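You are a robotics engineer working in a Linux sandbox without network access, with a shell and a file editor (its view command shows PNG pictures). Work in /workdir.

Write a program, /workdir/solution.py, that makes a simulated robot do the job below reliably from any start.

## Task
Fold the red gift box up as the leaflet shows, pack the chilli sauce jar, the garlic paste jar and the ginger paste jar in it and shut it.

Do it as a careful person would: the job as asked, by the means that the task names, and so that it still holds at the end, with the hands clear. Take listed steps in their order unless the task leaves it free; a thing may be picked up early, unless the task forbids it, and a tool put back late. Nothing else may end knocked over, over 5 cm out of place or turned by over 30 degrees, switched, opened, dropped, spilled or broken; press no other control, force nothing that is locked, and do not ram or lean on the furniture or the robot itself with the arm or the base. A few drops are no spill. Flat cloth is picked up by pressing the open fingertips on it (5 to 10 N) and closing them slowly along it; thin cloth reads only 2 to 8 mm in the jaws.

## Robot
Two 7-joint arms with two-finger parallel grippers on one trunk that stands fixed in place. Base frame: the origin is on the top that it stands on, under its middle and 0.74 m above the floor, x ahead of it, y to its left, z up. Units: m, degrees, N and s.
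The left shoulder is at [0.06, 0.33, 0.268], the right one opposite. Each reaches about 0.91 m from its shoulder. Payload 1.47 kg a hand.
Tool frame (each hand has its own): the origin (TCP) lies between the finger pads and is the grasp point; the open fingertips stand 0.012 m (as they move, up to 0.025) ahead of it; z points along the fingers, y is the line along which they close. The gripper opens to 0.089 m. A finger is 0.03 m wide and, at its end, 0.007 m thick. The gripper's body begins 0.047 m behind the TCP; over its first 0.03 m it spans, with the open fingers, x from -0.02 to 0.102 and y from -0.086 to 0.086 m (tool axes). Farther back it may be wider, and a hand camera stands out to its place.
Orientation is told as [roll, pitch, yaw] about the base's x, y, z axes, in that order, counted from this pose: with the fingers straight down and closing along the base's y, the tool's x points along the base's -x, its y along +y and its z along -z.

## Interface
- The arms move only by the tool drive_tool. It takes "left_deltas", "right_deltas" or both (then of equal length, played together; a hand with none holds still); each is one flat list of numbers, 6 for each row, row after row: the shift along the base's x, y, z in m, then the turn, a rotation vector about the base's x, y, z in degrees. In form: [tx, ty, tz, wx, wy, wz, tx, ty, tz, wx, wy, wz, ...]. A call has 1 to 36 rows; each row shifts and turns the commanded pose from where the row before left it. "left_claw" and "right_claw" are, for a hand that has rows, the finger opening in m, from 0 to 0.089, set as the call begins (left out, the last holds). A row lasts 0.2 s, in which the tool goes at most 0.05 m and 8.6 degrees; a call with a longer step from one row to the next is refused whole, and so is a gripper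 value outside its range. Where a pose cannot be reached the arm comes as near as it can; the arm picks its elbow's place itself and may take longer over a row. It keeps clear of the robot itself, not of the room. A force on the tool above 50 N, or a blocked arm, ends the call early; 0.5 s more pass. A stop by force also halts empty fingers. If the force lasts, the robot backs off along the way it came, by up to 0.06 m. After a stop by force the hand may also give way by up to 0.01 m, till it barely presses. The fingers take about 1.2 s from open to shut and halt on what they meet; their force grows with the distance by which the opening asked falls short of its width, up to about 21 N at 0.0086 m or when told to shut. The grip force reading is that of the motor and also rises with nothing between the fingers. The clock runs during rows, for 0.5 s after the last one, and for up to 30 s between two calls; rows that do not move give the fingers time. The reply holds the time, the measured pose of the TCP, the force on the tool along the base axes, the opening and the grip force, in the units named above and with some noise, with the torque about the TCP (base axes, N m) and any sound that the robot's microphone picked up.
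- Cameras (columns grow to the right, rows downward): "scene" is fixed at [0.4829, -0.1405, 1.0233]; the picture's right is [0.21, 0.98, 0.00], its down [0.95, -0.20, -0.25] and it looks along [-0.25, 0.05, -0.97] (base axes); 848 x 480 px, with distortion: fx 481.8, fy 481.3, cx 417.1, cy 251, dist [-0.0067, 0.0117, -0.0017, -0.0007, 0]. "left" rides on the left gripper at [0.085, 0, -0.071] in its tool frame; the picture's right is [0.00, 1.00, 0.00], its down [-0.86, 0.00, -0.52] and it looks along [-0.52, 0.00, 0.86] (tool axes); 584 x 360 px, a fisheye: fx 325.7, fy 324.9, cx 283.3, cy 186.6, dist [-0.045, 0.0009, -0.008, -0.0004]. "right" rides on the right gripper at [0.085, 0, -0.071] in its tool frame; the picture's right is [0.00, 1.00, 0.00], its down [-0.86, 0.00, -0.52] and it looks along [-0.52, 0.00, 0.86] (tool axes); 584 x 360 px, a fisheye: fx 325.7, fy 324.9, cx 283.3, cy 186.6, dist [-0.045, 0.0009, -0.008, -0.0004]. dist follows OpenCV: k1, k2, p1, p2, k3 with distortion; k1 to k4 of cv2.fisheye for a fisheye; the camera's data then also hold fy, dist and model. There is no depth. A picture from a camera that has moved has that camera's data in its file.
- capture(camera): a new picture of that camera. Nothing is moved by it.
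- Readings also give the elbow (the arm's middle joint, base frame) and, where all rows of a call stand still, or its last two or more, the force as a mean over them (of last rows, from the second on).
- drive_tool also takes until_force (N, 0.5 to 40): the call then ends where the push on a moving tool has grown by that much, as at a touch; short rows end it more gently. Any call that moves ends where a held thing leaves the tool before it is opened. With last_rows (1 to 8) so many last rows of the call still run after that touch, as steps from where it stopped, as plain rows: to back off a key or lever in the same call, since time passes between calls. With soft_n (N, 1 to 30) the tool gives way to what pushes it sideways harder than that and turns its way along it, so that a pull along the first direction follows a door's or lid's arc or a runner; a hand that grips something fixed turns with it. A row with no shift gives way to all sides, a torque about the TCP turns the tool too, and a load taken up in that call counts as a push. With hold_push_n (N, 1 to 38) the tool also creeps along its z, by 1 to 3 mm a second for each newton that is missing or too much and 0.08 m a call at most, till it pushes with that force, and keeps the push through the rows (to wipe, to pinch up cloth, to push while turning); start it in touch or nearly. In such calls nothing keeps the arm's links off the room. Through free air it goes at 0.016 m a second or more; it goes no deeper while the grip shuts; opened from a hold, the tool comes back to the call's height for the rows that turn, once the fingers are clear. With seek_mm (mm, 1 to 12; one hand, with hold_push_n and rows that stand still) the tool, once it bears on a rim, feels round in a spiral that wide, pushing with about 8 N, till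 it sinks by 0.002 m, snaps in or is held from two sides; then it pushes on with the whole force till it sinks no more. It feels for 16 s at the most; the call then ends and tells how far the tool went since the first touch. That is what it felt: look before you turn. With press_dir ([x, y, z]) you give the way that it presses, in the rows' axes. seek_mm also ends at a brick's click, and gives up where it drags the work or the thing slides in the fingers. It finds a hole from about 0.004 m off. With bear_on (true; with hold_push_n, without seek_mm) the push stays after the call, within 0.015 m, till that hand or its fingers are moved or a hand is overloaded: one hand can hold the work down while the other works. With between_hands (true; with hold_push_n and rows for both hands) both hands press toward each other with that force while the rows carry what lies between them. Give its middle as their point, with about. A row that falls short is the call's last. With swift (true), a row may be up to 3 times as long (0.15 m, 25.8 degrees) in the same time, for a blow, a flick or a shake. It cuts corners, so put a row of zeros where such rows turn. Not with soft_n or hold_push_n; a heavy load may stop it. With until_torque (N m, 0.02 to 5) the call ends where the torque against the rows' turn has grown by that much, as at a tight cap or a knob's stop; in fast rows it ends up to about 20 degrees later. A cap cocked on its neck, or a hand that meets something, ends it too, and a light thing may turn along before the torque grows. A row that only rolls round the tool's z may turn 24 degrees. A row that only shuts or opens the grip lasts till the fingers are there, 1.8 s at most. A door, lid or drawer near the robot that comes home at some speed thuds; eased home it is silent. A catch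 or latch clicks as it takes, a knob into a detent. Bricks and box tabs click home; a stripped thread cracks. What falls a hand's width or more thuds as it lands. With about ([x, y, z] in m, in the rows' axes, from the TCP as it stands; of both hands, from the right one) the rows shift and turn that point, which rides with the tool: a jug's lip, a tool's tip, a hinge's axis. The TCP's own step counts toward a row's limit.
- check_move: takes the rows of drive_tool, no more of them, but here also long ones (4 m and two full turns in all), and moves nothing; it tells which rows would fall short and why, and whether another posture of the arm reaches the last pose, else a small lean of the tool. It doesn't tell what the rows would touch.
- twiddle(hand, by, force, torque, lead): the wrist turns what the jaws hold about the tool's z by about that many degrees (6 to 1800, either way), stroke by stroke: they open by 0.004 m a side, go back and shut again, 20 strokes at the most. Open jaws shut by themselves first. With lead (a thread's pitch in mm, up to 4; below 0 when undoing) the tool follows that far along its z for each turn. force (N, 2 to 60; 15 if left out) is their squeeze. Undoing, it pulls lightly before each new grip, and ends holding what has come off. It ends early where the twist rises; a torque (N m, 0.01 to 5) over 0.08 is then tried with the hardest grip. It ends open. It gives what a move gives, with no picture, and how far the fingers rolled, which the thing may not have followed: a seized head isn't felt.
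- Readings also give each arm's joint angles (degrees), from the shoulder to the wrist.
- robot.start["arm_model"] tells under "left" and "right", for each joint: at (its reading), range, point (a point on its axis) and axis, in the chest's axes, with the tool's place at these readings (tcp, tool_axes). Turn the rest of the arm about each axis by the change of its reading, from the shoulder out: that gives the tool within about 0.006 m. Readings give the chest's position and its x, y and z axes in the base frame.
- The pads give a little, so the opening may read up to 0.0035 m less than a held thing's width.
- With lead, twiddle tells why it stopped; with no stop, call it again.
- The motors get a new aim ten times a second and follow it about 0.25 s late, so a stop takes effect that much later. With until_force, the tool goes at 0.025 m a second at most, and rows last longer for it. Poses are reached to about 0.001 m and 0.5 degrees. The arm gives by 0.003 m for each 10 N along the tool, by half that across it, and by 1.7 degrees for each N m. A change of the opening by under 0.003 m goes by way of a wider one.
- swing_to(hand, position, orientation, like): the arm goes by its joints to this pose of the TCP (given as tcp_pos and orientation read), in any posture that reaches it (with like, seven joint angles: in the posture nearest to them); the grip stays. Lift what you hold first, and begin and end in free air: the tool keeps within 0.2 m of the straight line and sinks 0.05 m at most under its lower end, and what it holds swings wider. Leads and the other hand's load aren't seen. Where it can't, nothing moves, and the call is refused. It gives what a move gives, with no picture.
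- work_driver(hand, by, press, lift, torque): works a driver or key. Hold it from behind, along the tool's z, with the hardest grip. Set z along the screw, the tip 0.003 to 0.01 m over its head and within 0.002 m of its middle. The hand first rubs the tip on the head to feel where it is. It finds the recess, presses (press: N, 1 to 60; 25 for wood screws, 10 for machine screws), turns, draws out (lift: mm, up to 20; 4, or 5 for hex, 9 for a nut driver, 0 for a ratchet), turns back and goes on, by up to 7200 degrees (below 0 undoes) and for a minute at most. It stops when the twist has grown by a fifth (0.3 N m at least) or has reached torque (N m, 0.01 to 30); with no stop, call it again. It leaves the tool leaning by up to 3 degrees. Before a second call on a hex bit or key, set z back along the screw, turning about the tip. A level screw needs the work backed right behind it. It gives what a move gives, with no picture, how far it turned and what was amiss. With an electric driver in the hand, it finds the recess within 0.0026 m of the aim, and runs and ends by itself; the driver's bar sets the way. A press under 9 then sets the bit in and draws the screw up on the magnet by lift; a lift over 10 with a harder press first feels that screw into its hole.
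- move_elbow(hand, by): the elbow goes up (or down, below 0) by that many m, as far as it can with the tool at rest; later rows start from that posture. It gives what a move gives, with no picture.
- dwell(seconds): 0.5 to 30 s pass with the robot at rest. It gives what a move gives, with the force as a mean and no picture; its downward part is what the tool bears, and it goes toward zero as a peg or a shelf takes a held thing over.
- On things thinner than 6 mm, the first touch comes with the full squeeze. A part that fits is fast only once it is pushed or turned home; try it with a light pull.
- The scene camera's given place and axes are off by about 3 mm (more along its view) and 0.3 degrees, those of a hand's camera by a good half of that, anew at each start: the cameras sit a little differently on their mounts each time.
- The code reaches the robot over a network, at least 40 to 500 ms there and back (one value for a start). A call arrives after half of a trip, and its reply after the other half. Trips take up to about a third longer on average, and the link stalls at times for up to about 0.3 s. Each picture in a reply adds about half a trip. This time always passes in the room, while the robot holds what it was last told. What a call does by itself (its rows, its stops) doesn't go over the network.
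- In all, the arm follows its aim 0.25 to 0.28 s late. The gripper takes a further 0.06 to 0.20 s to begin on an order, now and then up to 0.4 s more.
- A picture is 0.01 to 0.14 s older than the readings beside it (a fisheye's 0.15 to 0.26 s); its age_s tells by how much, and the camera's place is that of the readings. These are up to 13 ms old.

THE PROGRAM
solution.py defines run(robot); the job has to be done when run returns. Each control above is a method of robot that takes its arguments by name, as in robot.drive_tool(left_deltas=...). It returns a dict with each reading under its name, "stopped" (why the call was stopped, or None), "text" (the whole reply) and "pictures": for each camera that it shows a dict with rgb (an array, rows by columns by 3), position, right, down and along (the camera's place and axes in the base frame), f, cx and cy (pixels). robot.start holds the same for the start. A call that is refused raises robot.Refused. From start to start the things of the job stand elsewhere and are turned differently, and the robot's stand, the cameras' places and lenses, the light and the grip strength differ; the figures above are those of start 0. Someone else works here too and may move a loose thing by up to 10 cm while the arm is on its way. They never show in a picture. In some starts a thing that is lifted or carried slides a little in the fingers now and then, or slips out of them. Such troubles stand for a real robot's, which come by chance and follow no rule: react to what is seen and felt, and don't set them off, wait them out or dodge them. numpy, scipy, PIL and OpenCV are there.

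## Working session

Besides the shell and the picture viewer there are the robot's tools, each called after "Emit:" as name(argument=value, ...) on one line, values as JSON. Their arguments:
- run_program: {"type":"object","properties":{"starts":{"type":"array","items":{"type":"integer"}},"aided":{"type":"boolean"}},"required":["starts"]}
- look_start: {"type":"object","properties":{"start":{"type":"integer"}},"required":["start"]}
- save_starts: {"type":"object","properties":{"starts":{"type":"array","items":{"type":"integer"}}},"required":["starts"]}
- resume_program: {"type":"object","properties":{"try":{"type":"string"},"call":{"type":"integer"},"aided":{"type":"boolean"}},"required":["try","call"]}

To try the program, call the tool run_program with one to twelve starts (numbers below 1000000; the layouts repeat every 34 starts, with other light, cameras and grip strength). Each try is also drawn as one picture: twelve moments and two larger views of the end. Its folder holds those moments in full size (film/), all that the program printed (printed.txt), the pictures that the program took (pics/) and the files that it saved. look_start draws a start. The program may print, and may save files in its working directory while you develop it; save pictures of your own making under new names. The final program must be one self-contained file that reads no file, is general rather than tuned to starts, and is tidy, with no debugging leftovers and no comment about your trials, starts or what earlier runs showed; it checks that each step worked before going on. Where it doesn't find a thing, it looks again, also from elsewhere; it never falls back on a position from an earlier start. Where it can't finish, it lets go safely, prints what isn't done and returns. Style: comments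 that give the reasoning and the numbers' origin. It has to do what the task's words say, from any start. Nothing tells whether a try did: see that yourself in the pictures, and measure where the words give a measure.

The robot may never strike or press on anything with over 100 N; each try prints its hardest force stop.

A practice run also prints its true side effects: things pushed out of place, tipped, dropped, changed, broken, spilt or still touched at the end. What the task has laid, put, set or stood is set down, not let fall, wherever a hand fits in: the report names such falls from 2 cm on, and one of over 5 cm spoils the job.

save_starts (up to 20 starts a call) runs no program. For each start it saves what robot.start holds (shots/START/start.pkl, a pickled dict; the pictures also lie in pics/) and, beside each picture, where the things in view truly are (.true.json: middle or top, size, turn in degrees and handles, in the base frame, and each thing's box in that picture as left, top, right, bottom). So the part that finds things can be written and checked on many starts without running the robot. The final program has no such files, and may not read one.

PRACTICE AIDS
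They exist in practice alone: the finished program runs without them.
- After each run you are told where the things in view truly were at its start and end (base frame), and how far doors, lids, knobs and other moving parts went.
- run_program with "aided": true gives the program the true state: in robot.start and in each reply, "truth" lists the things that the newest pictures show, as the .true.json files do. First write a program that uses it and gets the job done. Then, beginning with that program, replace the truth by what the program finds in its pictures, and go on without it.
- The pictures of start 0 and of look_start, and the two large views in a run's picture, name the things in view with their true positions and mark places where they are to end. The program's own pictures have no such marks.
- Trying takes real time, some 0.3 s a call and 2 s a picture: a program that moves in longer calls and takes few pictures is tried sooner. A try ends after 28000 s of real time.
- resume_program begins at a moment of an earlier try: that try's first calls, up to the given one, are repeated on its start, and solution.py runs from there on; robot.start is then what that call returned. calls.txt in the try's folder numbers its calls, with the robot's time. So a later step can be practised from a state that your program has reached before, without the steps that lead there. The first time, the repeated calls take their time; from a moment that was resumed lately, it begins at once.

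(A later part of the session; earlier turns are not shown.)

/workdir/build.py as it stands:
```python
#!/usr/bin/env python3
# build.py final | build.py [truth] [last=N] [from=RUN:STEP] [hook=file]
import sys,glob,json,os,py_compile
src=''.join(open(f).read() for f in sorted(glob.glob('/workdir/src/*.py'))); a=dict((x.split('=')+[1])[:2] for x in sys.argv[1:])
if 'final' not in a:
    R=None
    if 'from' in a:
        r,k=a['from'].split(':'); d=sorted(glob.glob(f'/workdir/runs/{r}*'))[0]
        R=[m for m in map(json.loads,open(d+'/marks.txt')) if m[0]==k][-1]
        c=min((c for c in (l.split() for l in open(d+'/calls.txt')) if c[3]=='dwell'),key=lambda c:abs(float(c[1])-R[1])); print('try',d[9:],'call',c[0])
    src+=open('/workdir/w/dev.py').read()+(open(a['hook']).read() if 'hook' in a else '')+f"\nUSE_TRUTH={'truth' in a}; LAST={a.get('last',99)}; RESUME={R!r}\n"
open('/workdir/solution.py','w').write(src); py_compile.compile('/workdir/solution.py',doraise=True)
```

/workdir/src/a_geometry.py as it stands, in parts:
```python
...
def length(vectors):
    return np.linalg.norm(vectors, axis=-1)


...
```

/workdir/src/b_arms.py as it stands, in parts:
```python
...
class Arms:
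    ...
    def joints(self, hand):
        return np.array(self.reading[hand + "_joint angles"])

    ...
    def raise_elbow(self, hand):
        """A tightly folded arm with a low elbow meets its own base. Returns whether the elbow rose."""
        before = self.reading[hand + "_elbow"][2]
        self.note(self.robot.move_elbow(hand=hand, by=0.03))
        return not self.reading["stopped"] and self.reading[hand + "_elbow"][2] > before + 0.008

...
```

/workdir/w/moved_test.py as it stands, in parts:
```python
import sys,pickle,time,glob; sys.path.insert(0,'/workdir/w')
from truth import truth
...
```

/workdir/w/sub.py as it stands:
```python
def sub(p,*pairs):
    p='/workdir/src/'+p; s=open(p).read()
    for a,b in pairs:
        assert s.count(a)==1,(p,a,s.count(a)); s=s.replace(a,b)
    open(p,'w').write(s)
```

Emit:
resume_program(try="071_start121", call=72)

```text
start 121: the program ran to its end; ended at 169 s after 33 calls; force stops 0; side effects: none; picture: runs/076_start121/film.png
truly, at the start (base frame, m): red gift box middle [0.191, 0.081, 0.002], turned 96.0 degrees; chilli sauce jar middle [-0.005, 0.228, 0.021], turned 168.0 degrees; red gift box inside top [0.187, 0.08, 0.003], turned 96.0 degrees; garlic paste jar middle [0.187, 0.428, 0.02], turned 148.0 degrees; ginger paste jar middle [0.064, -0.205, 0.02], turned -26.0 degrees; red gift box left front ear middle [0.29, -0.03, 0.002], turned to 0.0 degrees (shut 90.0, open 0.0); red gift box front wall middle [0.279, 0.089, 0.002], turned to -0.0 degrees (shut 90.0, open 0.0); red gift box right front ear middle [0.266, 0.209, 0.002], turned to -0.0 degrees (shut 90.0, open 0.0); red gift box left outer wall middle [0.204, -0.05, 0.002], turned to 0.0 degrees (shut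 90.0, open 0.0); red gift box left wall top middle [0.207, -0.085, 0.002], turned to -0.0 degrees (shut 90.0, open 0.0); red gift box left inner wall middle [0.211, -0.121, 0.002], turned to -0.0 degrees (shut 90.0, open 0.0); red gift box right inner wall middle [0.171, 0.282, 0.002], turned to -0.0 degrees (shut 90.0, open 0.0); red gift box right wall top middle [0.174, 0.247, 0.002], turned to -0.0 degrees (shut 90.0, open 0.0); red gift box right outer wall middle [0.178, 0.211, 0.002], turned to 0.0 degrees (shut 90.0, open 0.0)
truly, at the end (base frame, m): red gift box middle [0.191, 0.081, 0.002], turned 96.0 degrees; chilli sauce jar middle [-0.005, 0.228, 0.021], turned 168.0 degrees; red gift box inside top [0.187, 0.08, 0.003], turned 96.0 degrees; garlic paste jar middle [0.273, 0.345, 0.02], turned 103.0 degrees; ginger paste jar middle [0.269, -0.345, 0.02], turned -101.0 degrees; red gift box left inner wall middle [0.211, -0.121, 0.002], turned to -0.0 degrees (shut 90.0, open 0.0); red gift box left wall top middle [0.207, -0.085, 0.002], turned to -0.0 degrees (shut 90.0, open 0.0); red gift box left front ear middle [0.29, -0.03, 0.002], turned to 0.0 degrees (shut 90.0, open 0.0); red gift box left outer wall middle [0.204, -0.05, 0.002], turned to 0.0 degrees (shut 90.0, open 0.0)
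truly, parts that move: red gift box left front ear turns from 90 (shut) to 0 (open) degrees: 0 at the start, 0 to 0 on the way, 0 at the end; red gift box front wall turns from 90 (shut) to 0 (open) degrees: -0 at the start, -0 to -0 on the way, -0 at the end; red gift box right front ear turns from 90 (shut) to 0 (open) degrees: -0 at the start, -0 to -0 on the way, -0 at the end; red gift box left outer wall turns from 90 (shut) to 0 (open) degrees: 0 at the start, 0 to 0 on the way, 0 at the end; red gift box left wall top turns from 90 (shut) to 0 (open) degrees: -0 at the start, -0 to -0 on the way, -0 at the end; red gift box left inner wall turns from 90 (shut) to 0 (open) degrees: -0 at the start, -0 to -0 on the way, -0 at the end; red gift box right inner wall turns from 90 (shut) to 0 (open) degrees: -0 at the start, -0 to -0 on the way, -0 at the end; red gift box right wall top turns from 90 (shut) to 0 (open) degrees: -0 at the start, -0 to -0 on the way, -0 at the end
.1, 29.6, 75.3, 4.6] [ -1. 482. 519.] []
chest axes: [[1.0, 0.0, 0.0], [0.0, 1.0, 0.0], [0.0, 0.0, 1.0]]
every row is in reach
elbow [ -9. 229.  81.] [83.0, -40.4, 22.5, 174.5, 25.9, 73.3, 8.0] [ 20. 478. 524.] ['rm can: row 1']
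chest axes: [[1.0, 0.0, 0.0], [0.0, 1.0, 0.0], [0.0, 0.0, 1.0]]
every row is in reach
elbow [ -9. 229.  81.] [91.1, -38.9, 12.8, 175.0, 20.6, 71.1, 12.8] [ 52. 471. 530.] ['rm can: row 1']
chest axes: [[1.0, 0.0, 0.0], [0.0, 1.0, 0.0], [0.0, 0.0, 1.0]]
every row is in reach
down [ -5. 228.  36.] [90.8, -25.3, 14.5, 177.0, 23.1, 55.8, 9.7] [ 46. 409. 555.] []
aside [386. 316. 256.] [37.4, -20.0, -32.4, 127.3, -6.0, 84.0, 19.2] [ 31. 385. 558.] []
idle [539. 339. 300.] [30.5, 15.9, -38.7, 87.0, 10.3, 95.3, 1.0] [181. 296. 537.] []
105 -20 row 7, 8, 9, 10, 11 (row 7: the arm would meet the other arm; short
240 10 row 7, 8, 9, 10, 11 (row 7: the arm would meet the other arm; short
240 15 row 7, 8, 9, 10, 11 (row 7: the arm would meet the other arm; short
255 10 row 7, 8, 9, 10, 11 (row 7: the arm would meet the other arm; short
240 20 row 7, 8, 9, 10, 11 (row 7: the arm would meet the other arm; short
255 15 row 7, 8, 9, 10, 11 (row 7: the arm would meet the other arm; short
240 28 row 7, 8, 9 (row 7: the arm would meet the other arm; short by 0.09
255 20 row 7, 8, 9, 10, 11 (row 7: the arm would meet the other arm; short
300 28 row 7, 8, 9, 10, 11 (row 7: the arm would meet the other arm; short
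255 28 row 7, 8, 9, 10, 11 (row 7: the arm would meet the other arm; short
300 35 row 6, 7, 8, 9, 10 (row 6: the arm would meet the other arm; short 
idle [479. 480. 301.] [21.6, 8.4, -45.0, 95.7, 5.2, 93.2, -4.2] [149. 334. 550.] []
105 -20 row 7, 8, 9, 10, 11 (row 7: the arm would meet the other arm; short
240 10 row 7, 8, 9, 10, 11 (row 7: the arm would meet the other arm; short
240 15 row 7, 8, 9, 10, 11 (row 7: the arm would meet the other arm; short
255 10 row 7, 8, 9, 10, 11 (row 7: the arm would meet the other arm; short
240 20 row 7, 8, 9, 10, 11 (row 7: the arm would meet the other arm; short
255 15 row 7, 8, 9, 10, 11 (row 7: the arm would meet the other arm; short
240 28 row 7, 8, 9, 10, 11 (row 7: the arm would meet the other arm; short
255 20 row 7, 8, 9, 10, 11 (row 7: the arm would meet the other arm; short
300 28 row 7, 8, 9, 10 (row 7: the arm would meet the other arm; short by 
255 28 row 7, 8, 9, 10, 11 (row 7: the arm would meet the other arm; short
300 35 row 6, 7, 8, 9, 10 (row 6: the arm would meet the other arm; short
```

```bash
cd /workdir && cat > w/ed.py <<'E'
import sys; sys.path.insert(0,'/workdir/w')
from sub import sub
sub('b_arms.py',
('''Returns whether the elbow rose."""
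        before = self.reading[hand + "_elbow"][2]
''','''Returns whether the elbow moved."""
        before = self.joints(hand)
'''),
('''self.reading[hand + "_elbow"][2] > before + 0.008''','''length(self.joints(hand) - before) > 4'''))
E
python3 w/ed.py; ls runs/065_start35/film; cat runs/065_start35/log.txt; sed -n 1,400p src/c_eyes.py | grep -n "def \|class "
```

```text
00_0s.png
01_7s.png
02_14s.png
03_19s.png
04_24s.png
05_34s.png
06_41s.png
07_56s.png
08_62s.png
09_67s.png
10_73s.png
11_75s.png
[37s] survey: box 82,-163,-83  | est  ey0.48
jars [[183, 199], [361, -460], [23, -479]] wall 769
[72s] 0 clear the table: box 82,-163,-83 err 0.7 0.4 0.01  ey0.48
  jars [[272, 342], [361, -460], [23, -479]] []
15:def edge_points(outline, spacing):
27:class Blank:
30:    def __init__(self):
53:    def covers(self, k, points):
57:    def panel_at(self, points):
64:class Card:
67:    def __init__(self, centre, yaw, folds):
72:    def way(self, panels, flat, z=0.0):
75:    def place(self, panels, flat, z=HALF_CARD):
78:    def first_hit(self, eye, points):
88:    def edges(self, view):
108:class View:
111:    def __init__(self, camera, picture, mount, hidden_by=()):
121:    def place(self):
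125:    def axes(self):
128:    def project(self, points):
143:    def read(self, image, points):
151:    def find_edges(self, points, steps, reach):
166:def finger_corners(pose, width):
168:    def block(*ranges):
178:class Eyes:
179:    def __init__(self, robot, arms):
183:    def look(self, cameras=("left", "right", "scene")):
190:    def fit(self, box, views, reaches, ignored=(), mounts=False):
224:    def slopes(card, box, view, panels, points, steps, loose, cameras):
228:        def turning(axis, about):
243:    def evidence(card, views):
254:    def refine(self, box, views, unsure):
267:    def search(box, views, reach, turn, spacing=6):
292:    def locate(self, box, views, unsure=(), reach=130, turn=45):
298:        def fits_well(trial):
311:    def calibrate(self, box, views):
315:    def has_moved(self, box, views):
326:    def find_left_wall(views):
339:    def lid_likeness(view, grid, spacing, spared=2):
342:        def around(image, radius):
357:    def lid_middle(view, rough):
368:    def find_jars(self, views, near=None):
```

View /workdir/runs/065_start35/film.png

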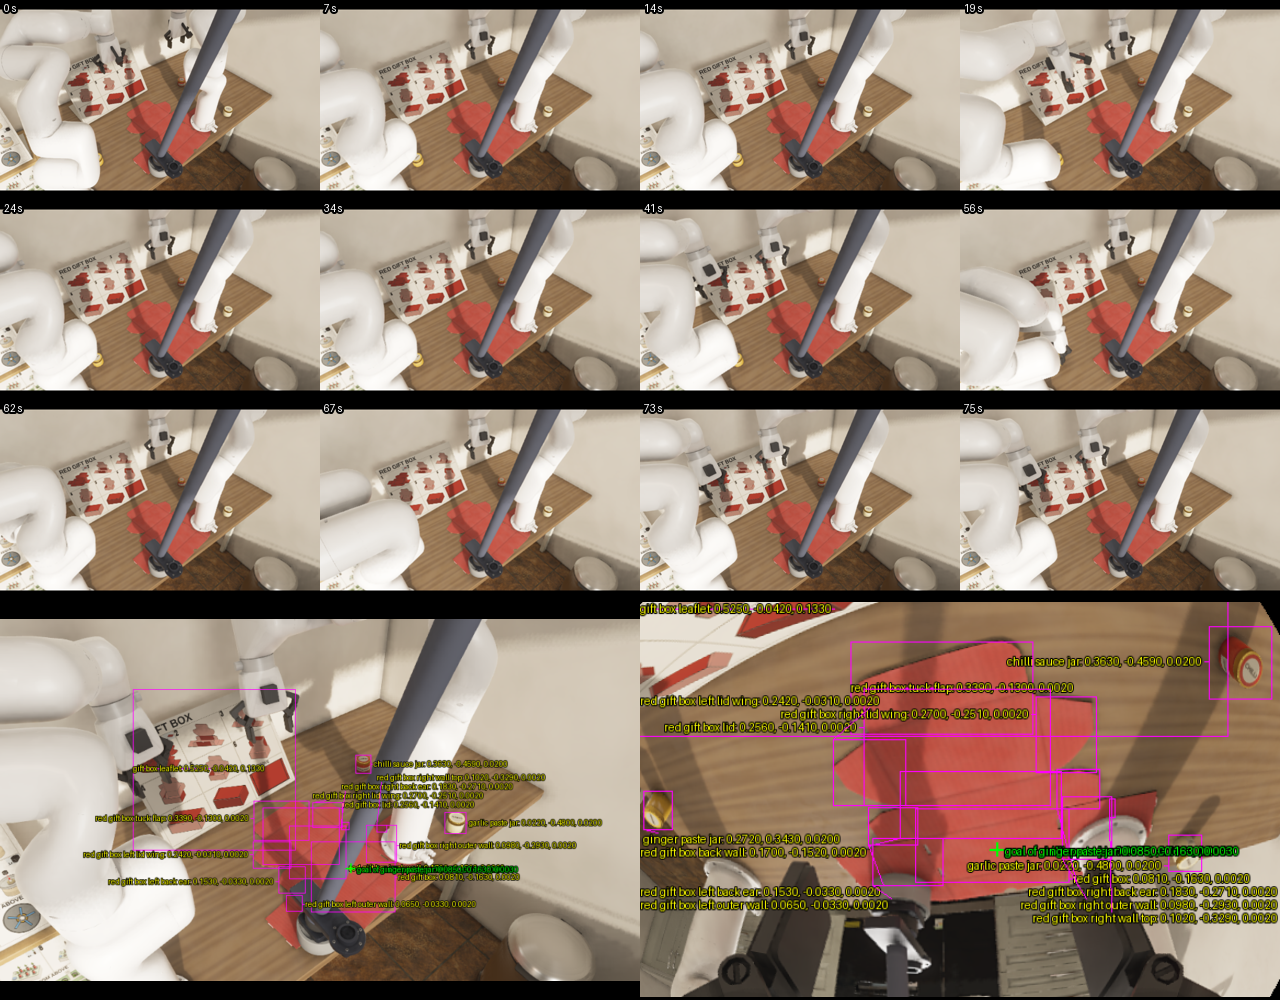

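```bash
cd /workdir && ./build.py
```

```text
(no output)
```

Emit:
run_program(starts=[112,113,114,115,117,118,119,120,122,123,124,155], aided=true)

```text
start 112: the program ran to its end; ended at 854 s after 523 calls; force stops 0; side effects: none; picture: runs/077_start112/film.png
truly, at the start (base frame, m): red gift box middle [0.259, -0.089, 0.002], turned 118.0 degrees; chilli sauce jar middle [0.34, 0.157, 0.02], turned -45.0 degrees; red gift box inside top [0.256, -0.091, 0.003], turned 118.0 degrees; garlic paste jar middle [0.158, 0.197, 0.02], turned -174.0 degrees; ginger paste jar middle [0.171, -0.427, 0.02], turned -36.0 degrees; red gift box front wall middle [0.338, -0.048, 0.002], turned to 0.0 degrees (shut 90.0, open 0.0); red gift box left inner wall middle [0.353, -0.268, 0.002], turned to 0.0 degrees (shut 90.0, open 0.0); red gift box right front ear middle [0.282, 0.058, 0.002], turned to -0.0 degrees (shut 90.0, open 0.0); red gift box left wall top middle [0.337, -0.237, 0.002], turned to 0.0 degrees (shut 90.0, open 0.0); red gift box left front ear middle [0.393, -0.155, 0.002], turned to -0.0 degrees (shut 90.0, open 0.0); red gift box left outer wall middle [0.32, -0.205, 0.002], turned to -0.0 degrees (shut 90.0, open 0.0); red gift box right outer wall middle [0.199, 0.027, 0.002], turned to -0.0 degrees (shut 90.0, open 0.0); red gift box right wall top middle [0.182, 0.059, 0.002], turned to 0.0 degrees (shut 90.0, open 0.0); red gift box right inner wall middle [0.166, 0.09, 0.002], turned to 0.0 degrees (shut 90.0, open 0.0); red gift box left back ear middle [0.237, -0.236, 0.002], turned to 0.0 degrees (shut 90.0, open 0.0); red gift box back wall middle [0.18, -0.13, 0.002], turned to -0.0 degrees (shut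 90.0, open 0.0)
truly, at the end (base frame, m): red gift box right wall top middle [0.248, 0.1, 0.067], turned to 79.8 degrees (shut 90.0, open 0.0); red gift box left wall top middle [0.237, -0.09, 0.067], turned to 83.5 degrees (shut 90.0, open 0.0); red gift box right front ear middle [0.283, 0.098, 0.035], turned to 89.5 degrees (shut 90.0, open 0.0); red gift box left front ear middle [0.272, -0.092, 0.035], turned to 89.5 degrees (shut 90.0, open 0.0); red gift box right lid wing middle [0.246, 0.092, 0.041], turned to 88.0 degrees (shut 90.0, open 0.0); red gift box right outer wall middle [0.248, 0.103, 0.034], turned to 89.7 degrees (shut 90.0, open 0.0); red gift box right inner wall middle [0.247, 0.096, 0.036], turned to 100.4 degrees (shut 90.0, open 0.0); red gift box left lid wing middle [0.237, -0.083, 0.041], turned to 88.6 degrees (shut 90.0, open 0.0); red gift box left outer wall middle [0.237, -0.094, 0.034], turned to 89.6 degrees (shut 90.0, open 0.0); red gift box left inner wall middle [0.237, -0.087, 0.035], turned to 96.3 degrees (shut 90.0, open 0.0); red gift box lid middle [0.242, 0.005, 0.065], turned to 90.8 degrees (shut 90.0, open 0.0); red gift box front wall middle [0.302, 0.001, 0.034], turned to 83.5 degrees (shut 90.0, open 0.0); red gift box tuck flap middle [0.296, 0.002, 0.034], turned to 88.6 degrees (shut 90.0, open 0.0); red gift box back wall middle [0.187, 0.008, 0.034], turned to 91.2 degrees (shut 90.0, open 0.0)
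truly, parts that move: red gift box front wall turns from 90 (shut) to 0 (open) degrees: 0 at the start, -5.4 to 147.4 on the way, 83.5 at the end; red gift box left inner wall turns from 90 (shut) to 0 (open) degrees: 0 at the start, 0 to 109.4 on the way, 96.3 at the end; red gift box right front ear turns from 90 (shut) to 0 (open) degrees: -0 at the start, -28.2 to 168.3 on the way, 89.5 at the end; red gift box left wall top turns from 90 (shut) to 0 (open) degrees: 0 at the start, 0 to 90.4 on the way, 83.5 at the end; red gift box left front ear turns from 90 (shut) to 0 (open) degrees: -0 at the start, -28.2 to 171.6 on the way, 89.5 at the end; red gift box left outer wall turns from 90 (shut) to 0 (open) degrees: -0 at the start, -0 to 90.5 on the way, 89.6 at the end; red gift box right outer wall turns from 90 (shut) to 0 (open) degrees: -0 at the start, -0.1 to 90.4 on the way, 89.7 at the end; red gift box right wall top turns from 90 (shut) to 0 (open) degrees: 0 at the start, -0.4 to 81.2 on the way, 79.8 at the end
ended 12 calls 523 cpu 34

start 113: the program crashed; ended at 106 s after 50 calls; force stops 0; side effects: none; picture: runs/077_start113/film.png
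truly, at the start (base frame, m): red gift box middle [0.241, -0.053, 0.002], turned 81.0 degrees; chilli sauce jar middle [0.181, 0.286, 0.02], turned 131.0 degrees; red gift box inside top [0.237, -0.052, 0.003], turned 81.0 degrees; garlic paste jar middle [0.329, 0.294, 0.02], turned 149.0 degrees; ginger paste jar middle [0.164, -0.561, 0.02], turned 145.0 degrees; red gift box right front ear middle [0.346, 0.053, 0.002], turned to -0.0 degrees (shut 90.0, open 0.0); red gift box right inner wall middle [0.271, 0.147, 0.002], turned to 0.0 degrees (shut 90.0, open 0.0); red gift box right wall top middle [0.266, 0.112, 0.002], turned to 0.0 degrees (shut 90.0, open 0.0); red gift box right outer wall middle [0.261, 0.076, 0.002], turned to -0.0 degrees (shut 90.0, open 0.0); red gift box front wall middle [0.329, -0.066, 0.002], turned to 0.0 degrees (shut 90.0, open 0.0); red gift box left front ear middle [0.31, -0.185, 0.002], turned to -0.0 degrees (shut 90.0, open 0.0); red gift box left wall top middle [0.217, -0.218, 0.002], turned to 0.0 degrees (shut 90.0, open 0.0); red gift box left outer wall middle [0.222, -0.183, 0.002], turned to -0.0 degrees (shut 90.0, open 0.0); red gift box left inner wall middle [0.211, -0.253, 0.002], turned to 0.0 degrees (shut 90.0, open 0.0); red gift box right back ear middle [0.172, 0.079, 0.002], turned to 0.0 degrees (shut 90.0, open 0.0); red gift box back wall middle [0.153, -0.04, 0.002], turned to -0.0 degrees (shut 90.0, open 0.0)
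truly, at the end (base frame, m): red gift box middle [0.241, -0.053, 0.002], turned 81.0 degrees; chilli sauce jar middle [0.273, 0.344, 0.02], turned 146.0 degrees; red gift box inside top [0.237, -0.052, 0.003], turned 81.0 degrees; garlic paste jar middle [0.328, 0.387, 0.02], turned 148.0 degrees; ginger paste jar middle [0.164, -0.561, 0.02], turned 145.0 degrees; red gift box left front ear middle [0.31, -0.185, 0.002], turned to -0.0 degrees (shut 90.0, open 0.0); red gift box front wall middle [0.329, -0.066, 0.002], turned to 0.0 degrees (shut 90.0, open 0.0); red gift box right front ear middle [0.346, 0.053, 0.002], turned to -0.0 degrees (shut 90.0, open 0.0); red gift box right inner wall middle [0.271, 0.147, 0.002], turned to 0.0 degrees (shut 90.0, open 0.0); red gift box right wall top middle [0.266, 0.112, 0.002], turned to 0.0 degrees (shut 90.0, open 0.0); red gift box right outer wall middle [0.261, 0.076, 0.002], turned to -0.0 degrees (shut 90.0, open 0.0); red gift box left outer wall middle [0.222, -0.183, 0.002], turned to -0.0 degrees (shut 90.0, open 0.0); red gift box left wall top middle [0.217, -0.218, 0.002], turned to 0.0 degrees (shut 90.0, open 0.0); red gift box left inner wall middle [0.211, -0.253, 0.002], turned to 0.0 degrees (shut 90.0, open 0.0); red gift box right back ear middle [0.172, 0.079, 0.002], turned to 0.0 degrees (shut 90.0, open 0.0); red gift box left back ear middle [0.137, -0.159, 0.002], turned to 0.0 degrees (shut 90.0, open 0.0)
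truly, parts that move: red gift box right front ear turns from 90 (shut) to 0 (open) degrees: -0 at the start, -0 to -0 on the way, -0 at the end; red gift box right inner wall turns from 90 (shut) to 0 (open) degrees: 0 at the start, 0 to 0 on the way, 0 at the end; red gift box right wall top turns from 90 (shut) to 0 (open) degrees: 0 at the start, 0 to 0 on the way, 0 at the end; red gift box right outer wall turns from 90 (shut) to 0 (open) degrees: -0 at the start, -0 to -0 on the way, -0 at the end; red gift box front wall turns from 90 (shut) to 0 (open) degrees: 0 at the start, 0 to 0 on the way, 0 at the end; red gift box left front ear turns from 90 (shut) to 0 (open) degrees: -0 at the start, -0 to -0 on the way, -0 at the end; red gift box left wall top turns from 90 (shut) to 0 (open) degrees: 0 at the start, 0 to 0 on the way, 0 at the end; red gift box left outer wall turns from 90 (shut) to 0 (open) degrees: -0 at the start, -0 to -0 on the way, -0 at the end
clear the table: the jar is no longer where it was
Traceback (most recent call last):
  File "solution.py", line 2091, in run
    job.tag=str(i); mark(job,spy,str(i)); job.carry_out(steps[i]); report(job,spy,f'{i} {steps[i].what}')
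                    ~~~~^^^^^^^^^^^^^^^^
  File "solution.py", line 2075, in mark
    blob=base64.b64encode(zlib.compress(pickle.dumps((st,job.box.__dict__,ey,{h:tuple(p) for h,p in job.arms.aim.items()},spy.truth,spy.start['arm_model'])))).decode()
                                        ~~~~~~~~~~~~^^^^^^^^^^^^^^^^^^^^^^^^^^^^^^^^^^^^^^^^^^^^^^^^^^^^^^^^^^^^^^^^^^^^^^^^^^^^^^^^^^^^^^^^^^^^^^^^^^^^^^^^
_pickle.PicklingError: Can't pickle <class '<run_path>.Stance'>: import of module '<run_path>' failed

start 114: the program ran to its end; ended at 851 s after 507 calls; force stops 0; side effects: none; picture: runs/077_start114/film.png
truly, at the start (base frame, m): red gift box middle [0.219, -0.043, 0.002], turned 60.0 degrees; chilli sauce jar middle [0.256, 0.339, 0.02], turned 80.0 degrees; red gift box inside top [0.215, -0.041, 0.003], turned 60.0 degrees; garlic paste jar middle [0.295, 0.213, 0.02], turned -113.0 degrees; ginger paste jar middle [0.28, -0.372, 0.02], turned -31.0 degrees; red gift box front wall middle [0.295, -0.088, 0.002], turned to 0.0 degrees (shut 90.0, open 0.0); red gift box right inner wall middle [0.32, 0.132, 0.002], turned to 0.0 degrees (shut 90.0, open 0.0); red gift box right front ear middle [0.355, 0.017, 0.002], turned to -0.0 degrees (shut 90.0, open 0.0); red gift box left front ear middle [0.234, -0.191, 0.002], turned to -0.0 degrees (shut 90.0, open 0.0); red gift box right wall top middle [0.302, 0.101, 0.002], turned to 0.0 degrees (shut 90.0, open 0.0); red gift box right outer wall middle [0.284, 0.07, 0.002], turned to -0.0 degrees (shut 90.0, open 0.0); red gift box left outer wall middle [0.153, -0.156, 0.002], turned to -0.0 degrees (shut 90.0, open 0.0); red gift box left wall top middle [0.135, -0.187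, 0.002], turned to 0.0 degrees (shut 90.0, open 0.0); red gift box back wall middle [0.141, 0.002, 0.002], turned to -0.0 degrees (shut 90.0, open 0.0); red gift box right back ear middle [0.203, 0.105, 0.002], turned to 0.0 degrees (shut 90.0, open 0.0); red gift box left inner wall middle [0.117, -0.218, 0.002], turned to 0.0 degrees (shut 90.0, open 0.0)
truly, at the end (base frame, m): red gift box right wall top middle [0.242, 0.095, 0.067], turned to 79.8 degrees (shut 90.0, open 0.0); red gift box left wall top middle [0.241, -0.095, 0.067], turned to 87.3 degrees (shut 90.0, open 0.0); red gift box left front ear middle [0.276, -0.095, 0.035], turned to 89.5 degrees (shut 90.0, open 0.0); red gift box right front ear middle [0.276, 0.095, 0.035], turned to 89.5 degrees (shut 90.0, open 0.0); red gift box left lid wing middle [0.241, -0.088, 0.041], turned to 88.0 degrees (shut 90.0, open 0.0); red gift box right lid wing middle [0.241, 0.088, 0.041], turned to 88.0 degrees (shut 90.0, open 0.0); red gift box left outer wall middle [0.241, -0.098, 0.034], turned to 89.6 degrees (shut 90.0, open 0.0); red gift box right outer wall middle [0.242, 0.099, 0.034], turned to 89.7 degrees (shut 90.0, open 0.0); red gift box right inner wall middle [0.242, 0.092, 0.036], turned to 100.5 degrees (shut 90.0, open 0.0); red gift box left inner wall middle [0.241, -0.092, 0.035], turned to 93.1 degrees (shut 90.0, open 0.0); red gift box front wall middle [0.301, 0.0, 0.034], turned to 84.6 degrees (shut 90.0, open 0.0); red gift box tuck flap middle [0.296, 0.0, 0.034], turned to 88.7 degrees (shut 90.0, open 0.0); red gift box lid middle [0.241, 0.0, 0.065], turned to 90.7 degrees (shut 90.0, open 0.0)
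truly, parts that move: red gift box front wall turns from 90 (shut) to 0 (open) degrees: 0 at the start, -5.7 to 146.7 on the way, 84.6 at the end; red gift box right inner wall turns from 90 (shut) to 0 (open) degrees: 0 at the start, 0 to 119.6 on the way, 100.5 at the end; red gift box right front ear turns from 90 (shut) to 0 (open) degrees: -0 at the start, -27.9 to 169.9 on the way, 89.5 at the end; red gift box left front ear turns from 90 (shut) to 0 (open) degrees: -0 at the start, -27.9 to 169.4 on the way, 89.5 at the end; red gift box right wall top turns from 90 (shut) to 0 (open) degrees: 0 at the start, -0.5 to 79.8 on the way, 79.8 at the end; red gift box right outer wall turns from 90 (shut) to 0 (open) degrees: -0 at the start, -0.1 to 90.4 on the way, 89.7 at the end; red gift box left outer wall turns from 90 (shut) to 0 (open) degrees: -0 at the start, -0 to 90.4 on the way, 89.6 at the end; red gift box left wall top turns from 90 (shut) to 0 (open) degrees: 0 at the start, -0.7 to 90.9 on the way, 87.3 at the end
ended 12 calls 507 cpu 29

start 115: the program ran to its end; ended at 927 s after 538 calls; force stops 0; side effects: none; picture: runs/077_start115/film.png
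truly, at the start (base frame, m): red gift box middle [0.186, -0.088, 0.002], turned 99.0 degrees; chilli sauce jar middle [0.287, 0.149, 0.02], turned 20.0 degrees; red gift box inside top [0.182, -0.088, 0.003], turned 99.0 degrees; garlic paste jar middle [0.062, 0.118, 0.02], turned -22.0 degrees; ginger paste jar middle [0.198, -0.611, 0.02], turned 120.0 degrees; red gift box front wall middle [0.273, -0.073, 0.002], turned to 0.0 degrees (shut 90.0, open 0.0); red gift box left front ear middle [0.292, -0.192, 0.002], turned to -0.0 degrees (shut 90.0, open 0.0); red gift box right front ear middle [0.252, 0.045, 0.002], turned to -0.0 degrees (shut 90.0, open 0.0); red gift box left outer wall middle [0.207, -0.217, 0.002], turned to -0.0 degrees (shut 90.0, open 0.0); red gift box left inner wall middle [0.219, -0.287, 0.002], turned to 0.0 degrees (shut 90.0, open 0.0); red gift box right outer wall middle [0.164, 0.042, 0.002], turned to -0.0 degrees (shut 90.0, open 0.0); red gift box left wall top middle [0.213, -0.252, 0.002], turned to 0.0 degrees (shut 90.0, open 0.0); red gift box right wall top middle [0.158, 0.077, 0.002], turned to 0.0 degrees (shut 90.0, open 0.0); red gift box back wall middle [0.098, -0.102, 0.002], turned to -0.0 degrees (shut 90.0, open 0.0); red gift box right inner wall middle [0.152, 0.112, 0.002], turned to 0.0 degrees (shut 90.0, open 0.0); red gift box left back ear middle [0.119, -0.22, 0.002], turned to 0.0 degrees (shut 90.0, open 0.0)
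truly, at the end (base frame, m): red gift box middle [0.244, 0.001, 0.002], turned 87.0 degrees; red gift box right wall top middle [0.249, 0.096, 0.067], turned to 85.5 degrees (shut 90.0, open 0.0); red gift box left wall top middle [0.239, -0.094, 0.067], turned to 87.9 degrees (shut 90.0, open 0.0); red gift box right front ear middle [0.283, 0.095, 0.034], turned to 89.5 degrees (shut 90.0, open 0.0); red gift box left front ear middle [0.273, -0.095, 0.034], turned to 89.5 degrees (shut 90.0, open 0.0); red gift box right lid wing middle [0.246, 0.089, 0.04], turned to 88.1 degrees (shut 90.0, open 0.0); red gift box right outer wall middle [0.249, 0.1, 0.034], turned to 89.6 degrees (shut 90.0, open 0.0); red gift box right inner wall middle [0.249, 0.093, 0.035], turned to 94.8 degrees (shut 90.0, open 0.0); red gift box left lid wing middle [0.237, -0.086, 0.04], turned to 88.0 degrees (shut 90.0, open 0.0); red gift box left outer wall middle [0.239, -0.097, 0.034], turned to 89.6 degrees (shut 90.0, open 0.0); red gift box left inner wall middle [0.239, -0.09, 0.035], turned to 92.4 degrees (shut 90.0, open 0.0); red gift box front wall middle [0.303, -0.002, 0.034], turned to 85.7 degrees (shut 90.0, open 0.0); red gift box tuck flap middle [0.297, -0.001, 0.033], turned to 86.5 degrees (shut 90.0, open 0.0); red gift box lid middle [0.242, 0.001, 0.064], turned to 92.9 degrees (shut 90.0, open 0.0)
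truly, parts that move: red gift box front wall turns from 90 (shut) to 0 (open) degrees: 0 at the start, -5.7 to 147.6 on the way, 85.7 at the end; red gift box left front ear turns from 90 (shut) to 0 (open) degrees: -0 at the start, -29.4 to 171 on the way, 89.5 at the end; red gift box right front ear turns from 90 (shut) to 0 (open) degrees: -0 at the start, -29.4 to 169.1 on the way, 89.5 at the end; red gift box left outer wall turns from 90 (shut) to 0 (open) degrees: -0 at the start, -0 to 90.4 on the way, 89.6 at the end; red gift box left inner wall turns from 90 (shut) to 0 (open) degrees: 0 at the start, 0 to 109.3 on the way, 92.4 at the end; red gift box right outer wall turns from 90 (shut) to 0 (open) degrees: -0 at the start, -0.2 to 90.4 on the way, 89.6 at the end; red gift box left wall top turns from 90 (shut) to 0 (open) degrees: 0 at the start, 0 to 90.8 on the way, 87.9 at the end; red gift box right wall top turns from 90 (shut) to 0 (open) degrees: 0 at the start, -0.5 to 85.5 on the way, 85.5 at the end
ended 12 calls 538 cpu 32

start 117: the program ran to its end; ended at 911 s after 540 calls; force stops 0; side effects: none; picture: runs/077_start117/film.png
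truly, at the start (base frame, m): red gift box middle [0.185, 0.155, 0.002], turned 113.0 degrees; chilli sauce jar middle [0.303, 0.363, 0.02], turned -172.0 degrees; red gift box inside top [0.182, 0.153, 0.003], turned 113.0 degrees; garlic paste jar middle [0.16, 0.538, 0.02], turned -65.0 degrees; ginger paste jar middle [0.104, -0.154, 0.02], turned 35.0 degrees; red gift box left front ear middle [0.313, 0.078, 0.002], turned to -0.0 degrees (shut 90.0, open 0.0); red gift box left inner wall middle [0.264, -0.031, 0.002], turned to 0.0 degrees (shut 90.0, open 0.0); red gift box left wall top middle [0.25, 0.001, 0.002], turned to 0.0 degrees (shut 90.0, open 0.0); red gift box left outer wall middle [0.236, 0.034, 0.002], turned to -0.0 degrees (shut 90.0, open 0.0); red gift box front wall middle [0.267, 0.189, 0.002], turned to 0.0 degrees (shut 90.0, open 0.0); red gift box left back ear middle [0.151, 0.01, 0.002], turned to 0.0 degrees (shut 90.0, open 0.0); red gift box back wall middle [0.103, 0.12, 0.002], turned to -0.0 degrees (shut 90.0, open 0.0); red gift box right front ear middle [0.22, 0.299, 0.002], turned to -0.0 degrees (shut 90.0, open 0.0); red gift box left lid wing middle [0.066, -0.016, 0.002], turned to 0.0 degrees (shut 90.0, open 0.0); red gift box right outer wall middle [0.134, 0.276, 0.002], turned to -0.0 degrees (shut 90.0, open 0.0)
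truly, at the end (base frame, m): red gift box middle [0.241, -0.001, 0.002], turned 89.0 degrees; red gift box right wall top middle [0.242, 0.094, 0.067], turned to 87.3 degrees (shut 90.0, open 0.0); red gift box left wall top middle [0.24, -0.096, 0.067], turned to 84.0 degrees (shut 90.0, open 0.0); red gift box right front ear middle [0.276, 0.094, 0.035], turned to 89.5 degrees (shut 90.0, open 0.0); red gift box left front ear middle [0.275, -0.097, 0.035], turned to 89.5 degrees (shut 90.0, open 0.0); red gift box right lid wing middle [0.241, 0.087, 0.04], turned to 88.0 degrees (shut 90.0, open 0.0); red gift box left lid wing middle [0.239, -0.089, 0.04], turned to 88.1 degrees (shut 90.0, open 0.0); red gift box right outer wall middle [0.242, 0.097, 0.034], turned to 89.6 degrees (shut 90.0, open 0.0); red gift box right inner wall middle [0.242, 0.091, 0.035], turned to 93.0 degrees (shut 90.0, open 0.0); red gift box left outer wall middle [0.24, -0.1, 0.034], turned to 89.6 degrees (shut 90.0, open 0.0); red gift box left inner wall middle [0.24, -0.093, 0.035], turned to 96.3 degrees (shut 90.0, open 0.0); red gift box front wall middle [0.301, -0.002, 0.034], turned to 84.9 degrees (shut 90.0, open 0.0); red gift box tuck flap middle [0.295, -0.002, 0.033], turned to 88.4 degrees (shut 90.0, open 0.0); red gift box lid middle [0.241, -0.001, 0.064], turned to 91.1 degrees (shut 90.0, open 0.0); red gift box back wall middle [0.185, -0.001, 0.034], turned to 91.2 degrees (shut 90.0, open 0.0)
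truly, parts that move: red gift box left front ear turns from 90 (shut) to 0 (open) degrees: -0 at the start, -26.2 to 168.1 on the way, 89.5 at the end; red gift box left inner wall turns from 90 (shut) to 0 (open) degrees: 0 at the start, 0 to 110.1 on the way, 96.3 at the end; red gift box left wall top turns from 90 (shut) to 0 (open) degrees: 0 at the start, 0 to 90.1 on the way, 84 at the end; red gift box left outer wall turns from 90 (shut) to 0 (open) degrees: -0 at the start, -0 to 90.4 on the way, 89.6 at the end; red gift box front wall turns from 90 (shut) to 0 (open) degrees: 0 at the start, -5.9 to 146.1 on the way, 84.9 at the end; red gift box left back ear turns from 90 (shut) to 0 (open) degrees: 0 at the start, -24.3 to 168.8 on the way, 89.5 at the end; red gift box back wall turns from 90 (shut) to 0 (open) degrees: -0 at the start, -2.4 to 147.5 on the way, 91.2 at the end; red gift box right front ear turns from 90 (shut) to 0 (open) degrees: -0 at the start, -26.2 to 169.4 on the way, 89.5 at the end
ended 12 calls 540 cpu 30

start 118: the program ran to its end; ended at 1032 s after 566 calls; force stops 0; side effects: none; picture: runs/077_start118/film.png
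truly, at the start (base frame, m): red gift box middle [0.242, -0.115, 0.002], turned 70.0 degrees; chilli sauce jar middle [0.352, 0.127, 0.02], turned -171.0 degrees; red gift box inside top [0.238, -0.113, 0.003], turned 70.0 degrees; garlic paste jar middle [0.287, 0.235, 0.02], turned 165.0 degrees; ginger paste jar middle [0.349, -0.325, 0.02], turned -52.0 degrees; red gift box right inner wall middle [0.312, 0.075, 0.002], turned to 0.0 degrees (shut 90.0, open 0.0); red gift box right wall top middle [0.3, 0.042, 0.002], turned to 0.0 degrees (shut 90.0, open 0.0); red gift box right front ear middle [0.365, -0.032, 0.002], turned to -0.0 degrees (shut 90.0, open 0.0); red gift box right outer wall middle [0.287, 0.008, 0.002], turned to -0.0 degrees (shut 90.0, open 0.0); red gift box left front ear middle [0.282, -0.258, 0.002], turned to -0.0 degrees (shut 90.0, open 0.0); red gift box front wall middle [0.325, -0.145, 0.002], turned to 0.0 degrees (shut 90.0, open 0.0); red gift box right back ear middle [0.201, 0.028, 0.002], turned to 0.0 degrees (shut 90.0, open 0.0); red gift box left outer wall middle [0.196, -0.237, 0.002], turned to -0.0 degrees (shut 90.0, open 0.0); red gift box left wall top middle [0.184, -0.271, 0.002], turned to 0.0 degrees (shut 90.0, open 0.0); red gift box left inner wall middle [0.171, -0.304, 0.002], turned to 0.0 degrees (shut 90.0, open 0.0); red gift box right lid wing middle [0.115, 0.051, 0.002], turned to 0.0 degrees (shut 90.0, open 0.0)
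truly, at the end (base frame, m): red gift box right wall top middle [0.251, 0.097, 0.067], turned to 81.0 degrees (shut 90.0, open 0.0); red gift box left wall top middle [0.245, -0.094, 0.067], turned to 86.4 degrees (shut 90.0, open 0.0); red gift box right front ear middle [0.285, 0.095, 0.034], turned to 89.7 degrees (shut 90.0, open 0.0); red gift box left front ear middle [0.278, -0.095, 0.034], turned to 89.7 degrees (shut 90.0, open 0.0); red gift box right lid wing middle [0.25, 0.089, 0.04], turned to 88.0 degrees (shut 90.0, open 0.0); red gift box right outer wall middle [0.251, 0.1, 0.034], turned to 89.7 degrees (shut 90.0, open 0.0); red gift box right inner wall middle [0.251, 0.093, 0.036], turned to 99.3 degrees (shut 90.0, open 0.0); red gift box left lid wing middle [0.244, -0.086, 0.04], turned to 88.1 degrees (shut 90.0, open 0.0); red gift box left outer wall middle [0.245, -0.097, 0.034], turned to 89.6 degrees (shut 90.0, open 0.0); red gift box left inner wall middle [0.245, -0.09, 0.035], turned to 93.8 degrees (shut 90.0, open 0.0); red gift box front wall middle [0.307, 0.0, 0.034], turned to 85.9 degrees (shut 90.0, open 0.0); red gift box lid middle [0.248, 0.002, 0.064], turned to 91.2 degrees (shut 90.0, open 0.0); red gift box tuck flap middle [0.302, 0.0, 0.033], turned to 88.3 degrees (shut 90.0, open 0.0); red gift box back wall middle [0.192, 0.003, 0.034], turned to 91.2 degrees (shut 90.0, open 0.0)
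truly, parts that move: red gift box right inner wall turns from 90 (shut) to 0 (open) degrees: 0 at the start, 0 to 122.3 on the way, 99.3 at the end; red gift box right wall top turns from 90 (shut) to 0 (open) degrees: 0 at the start, -0.4 to 84.3 on the way, 81 at the end; red gift box right front ear turns from 90 (shut) to 0 (open) degrees: -0 at the start, -24.1 to 172 on the way, 89.7 at the end; red gift box right outer wall turns from 90 (shut) to 0 (open) degrees: -0 at the start, -0.2 to 90.4 on the way, 89.7 at the end; red gift box left front ear turns from 90 (shut) to 0 (open) degrees: -0 at the start, -24.1 to 172 on the way, 89.7 at the end; red gift box front wall turns from 90 (shut) to 0 (open) degrees: 0 at the start, -6.8 to 145.6 on the way, 85.9 at the end; red gift box right back ear turns from 90 (shut) to 0 (open) degrees: 0 at the start, -25.2 to 167.3 on the way, 89.5 at the end; red gift box left outer wall turns from 90 (shut) to 0 (open) degrees: -0 at the start, -0 to 90.4 on the way, 89.6 at the end
ended 12 calls 566 cpu 36

start 119: the program ran to its end; ended at 956 s after 558 calls; force stops 0; side effects: none; picture: runs/077_start119/film.png
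truly, at the start (base frame, m): red gift box middle [0.271, -0.06, 0.002], turned 130.0 degrees; chilli sauce jar middle [0.13, 0.166, 0.02], turned -84.0 degrees; red gift box inside top [0.268, -0.062, 0.003], turned 130.0 degrees; garlic paste jar middle [0.36, 0.249, 0.02], turned 102.0 degrees; ginger paste jar middle [0.193, -0.465, 0.02], turned -178.0 degrees; red gift box left inner wall middle [0.401, -0.215, 0.002], turned to 0.0 degrees (shut 90.0, open 0.0); red gift box left wall top middle [0.378, -0.188, 0.002], turned to 0.0 degrees (shut 90.0, open 0.0); red gift box front wall middle [0.339, -0.003, 0.002], turned to 0.0 degrees (shut 90.0, open 0.0); red gift box right front ear middle [0.261, 0.089, 0.002], turned to -0.0 degrees (shut 90.0, open 0.0); red gift box left outer wall middle [0.355, -0.16, 0.002], turned to -0.0 degrees (shut 90.0, open 0.0); red gift box left back ear middle [0.281, -0.208, 0.002], turned to 0.0 degrees (shut 90.0, open 0.0); red gift box left front ear middle [0.415, -0.095, 0.002], turned to -0.0 degrees (shut 90.0, open 0.0); red gift box left lid wing middle [0.207, -0.258, 0.002], turned to 0.0 degrees (shut 90.0, open 0.0); red gift box right outer wall middle [0.187, 0.041, 0.002], turned to -0.0 degrees (shut 90.0, open 0.0); red gift box right wall top middle [0.164, 0.068, 0.002], turned to 0.0 degrees (shut 90.0, open 0.0); red gift box right inner wall middle [0.141, 0.095, 0.002], turned to 0.0 degrees (shut 90.0, open 0.0)
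truly, at the end (base frame, m): red gift box right wall top middle [0.241, 0.096, 0.067], turned to 83.2 degrees (shut 90.0, open 0.0); red gift box left wall top middle [0.242, -0.094, 0.067], turned to 87.1 degrees (shut 90.0, open 0.0); red gift box right front ear middle [0.275, 0.096, 0.035], turned to 89.5 degrees (shut 90.0, open 0.0); red gift box left front ear middle [0.276, -0.094, 0.035], turned to 89.5 degrees (shut 90.0, open 0.0); red gift box left lid wing middle [0.241, -0.087, 0.041], turned to 88.0 degrees (shut 90.0, open 0.0); red gift box right lid wing middle [0.24, 0.089, 0.041], turned to 88.0 degrees (shut 90.0, open 0.0); red gift box left outer wall middle [0.242, -0.097, 0.034], turned to 89.6 degrees (shut 90.0, open 0.0); red gift box right outer wall middle [0.241, 0.1, 0.034], turned to 89.7 degrees (shut 90.0, open 0.0); red gift box right inner wall middle [0.241, 0.093, 0.035], turned to 97.2 degrees (shut 90.0, open 0.0); red gift box left inner wall middle [0.242, -0.091, 0.035], turned to 93.3 degrees (shut 90.0, open 0.0); red gift box front wall middle [0.301, 0.001, 0.034], turned to 85.3 degrees (shut 90.0, open 0.0); red gift box tuck flap middle [0.295, 0.001, 0.034], turned to 88.7 degrees (shut 90.0, open 0.0); red gift box lid middle [0.241, 0.001, 0.065], turned to 90.8 degrees (shut 90.0, open 0.0); red gift box back wall middle [0.186, 0.001, 0.034], turned to 91.2 degrees (shut 90.0, open 0.0)
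truly, parts that move: red gift box left inner wall turns from 90 (shut) to 0 (open) degrees: 0 at the start, 0 to 110 on the way, 93.3 at the end; red gift box left wall top turns from 90 (shut) to 0 (open) degrees: 0 at the start, 0 to 91.1 on the way, 87.1 at the end; red gift box front wall turns from 90 (shut) to 0 (open) degrees: 0 at the start, -4.8 to 147.3 on the way, 85.3 at the end; red gift box right front ear turns from 90 (shut) to 0 (open) degrees: -0 at the start, -28.1 to 170.9 on the way, 89.5 at the end; red gift box left outer wall turns from 90 (shut) to 0 (open) degrees: -0 at the start, -0.1 to 90.4 on the way, 89.6 at the end; red gift box left back ear turns from 90 (shut) to 0 (open) degrees: 0 at the start, -26.2 to 167.4 on the way, 89.5 at the end; red gift box left front ear turns from 90 (shut) to 0 (open) degrees: -0 at the start, -28.1 to 171.4 on the way, 89.5 at the end; red gift box left lid wing turns from 90 (shut) to 0 (open) degrees: 0 at the start, 0 to 91.7 on the way, 88 at the end
lay the blank straight: a hand fell 20 mm short
ended 12 calls 558 cpu 32

start 120: the program ran to its end; ended at 915 s after 593 calls; force stops 0; side effects: none; picture: runs/077_start120/film.png
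truly, at the start (base frame, m): red gift box middle [0.242, 0.118, 0.002], turned 95.0 degrees; chilli sauce jar middle [0.293, 0.371, 0.02], turned -140.0 degrees; red gift box inside top [0.238, 0.118, 0.003], turned 95.0 degrees; garlic paste jar middle [0.092, 0.541, 0.02], turned 94.0 degrees; ginger paste jar middle [0.239, -0.172, 0.02], turned 120.0 degrees; red gift box left front ear middle [0.34, 0.007, 0.002], turned to -0.0 degrees (shut 90.0, open 0.0); red gift box front wall middle [0.33, 0.126, 0.002], turned to 0.0 degrees (shut 90.0, open 0.0); red gift box left outer wall middle [0.254, -0.012, 0.002], turned to -0.0 degrees (shut 90.0, open 0.0); red gift box left wall top middle [0.257, -0.048, 0.002], turned to 0.0 degrees (shut 90.0, open 0.0); red gift box left inner wall middle [0.26, -0.083, 0.002], turned to 0.0 degrees (shut 90.0, open 0.0); red gift box right front ear middle [0.318, 0.246, 0.002], turned to -0.0 degrees (shut 90.0, open 0.0); red gift box left back ear middle [0.165, -0.009, 0.002], turned to 0.0 degrees (shut 90.0, open 0.0); red gift box back wall middle [0.153, 0.11, 0.002], turned to -0.0 degrees (shut 90.0, open 0.0); red gift box right outer wall middle [0.23, 0.249, 0.002], turned to -0.0 degrees (shut 90.0, open 0.0); red gift box right wall top middle [0.226, 0.284, 0.002], turned to 0.0 degrees (shut 90.0, open 0.0); red gift box right inner wall middle [0.223, 0.319, 0.002], turned to 0.0 degrees (shut 90.0, open 0.0)
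truly, at the end (base frame, m): red gift box right wall top middle [0.243, 0.095, 0.067], turned to 80.0 degrees (shut 90.0, open 0.0); red gift box left wall top middle [0.238, -0.096, 0.067], turned to 81.1 degrees (shut 90.0, open 0.0); red gift box right front ear middle [0.278, 0.094, 0.035], turned to 89.5 degrees (shut 90.0, open 0.0); red gift box left front ear middle [0.273, -0.096, 0.035], turned to 89.5 degrees (shut 90.0, open 0.0); red gift box right lid wing middle [0.242, 0.087, 0.041], turned to 88.0 degrees (shut 90.0, open 0.0); red gift box right outer wall middle [0.243, 0.098, 0.034], turned to 89.7 degrees (shut 90.0, open 0.0); red gift box right inner wall middle [0.243, 0.091, 0.036], turned to 100.3 degrees (shut 90.0, open 0.0); red gift box left lid wing middle [0.237, -0.088, 0.041], turned to 88.7 degrees (shut 90.0, open 0.0); red gift box left outer wall middle [0.238, -0.099, 0.034], turned to 89.6 degrees (shut 90.0, open 0.0); red gift box left inner wall middle [0.238, -0.092, 0.036], turned to 98.5 degrees (shut 90.0, open 0.0); red gift box front wall middle [0.301, -0.002, 0.034], turned to 83.4 degrees (shut 90.0, open 0.0); red gift box tuck flap middle [0.295, -0.002, 0.034], turned to 88.5 degrees (shut 90.0, open 0.0); red gift box lid middle [0.24, 0.0, 0.065], turned to 90.9 degrees (shut 90.0, open 0.0); red gift box back wall middle [0.185, 0.001, 0.034], turned to 91.2 degrees (shut 90.0, open 0.0)
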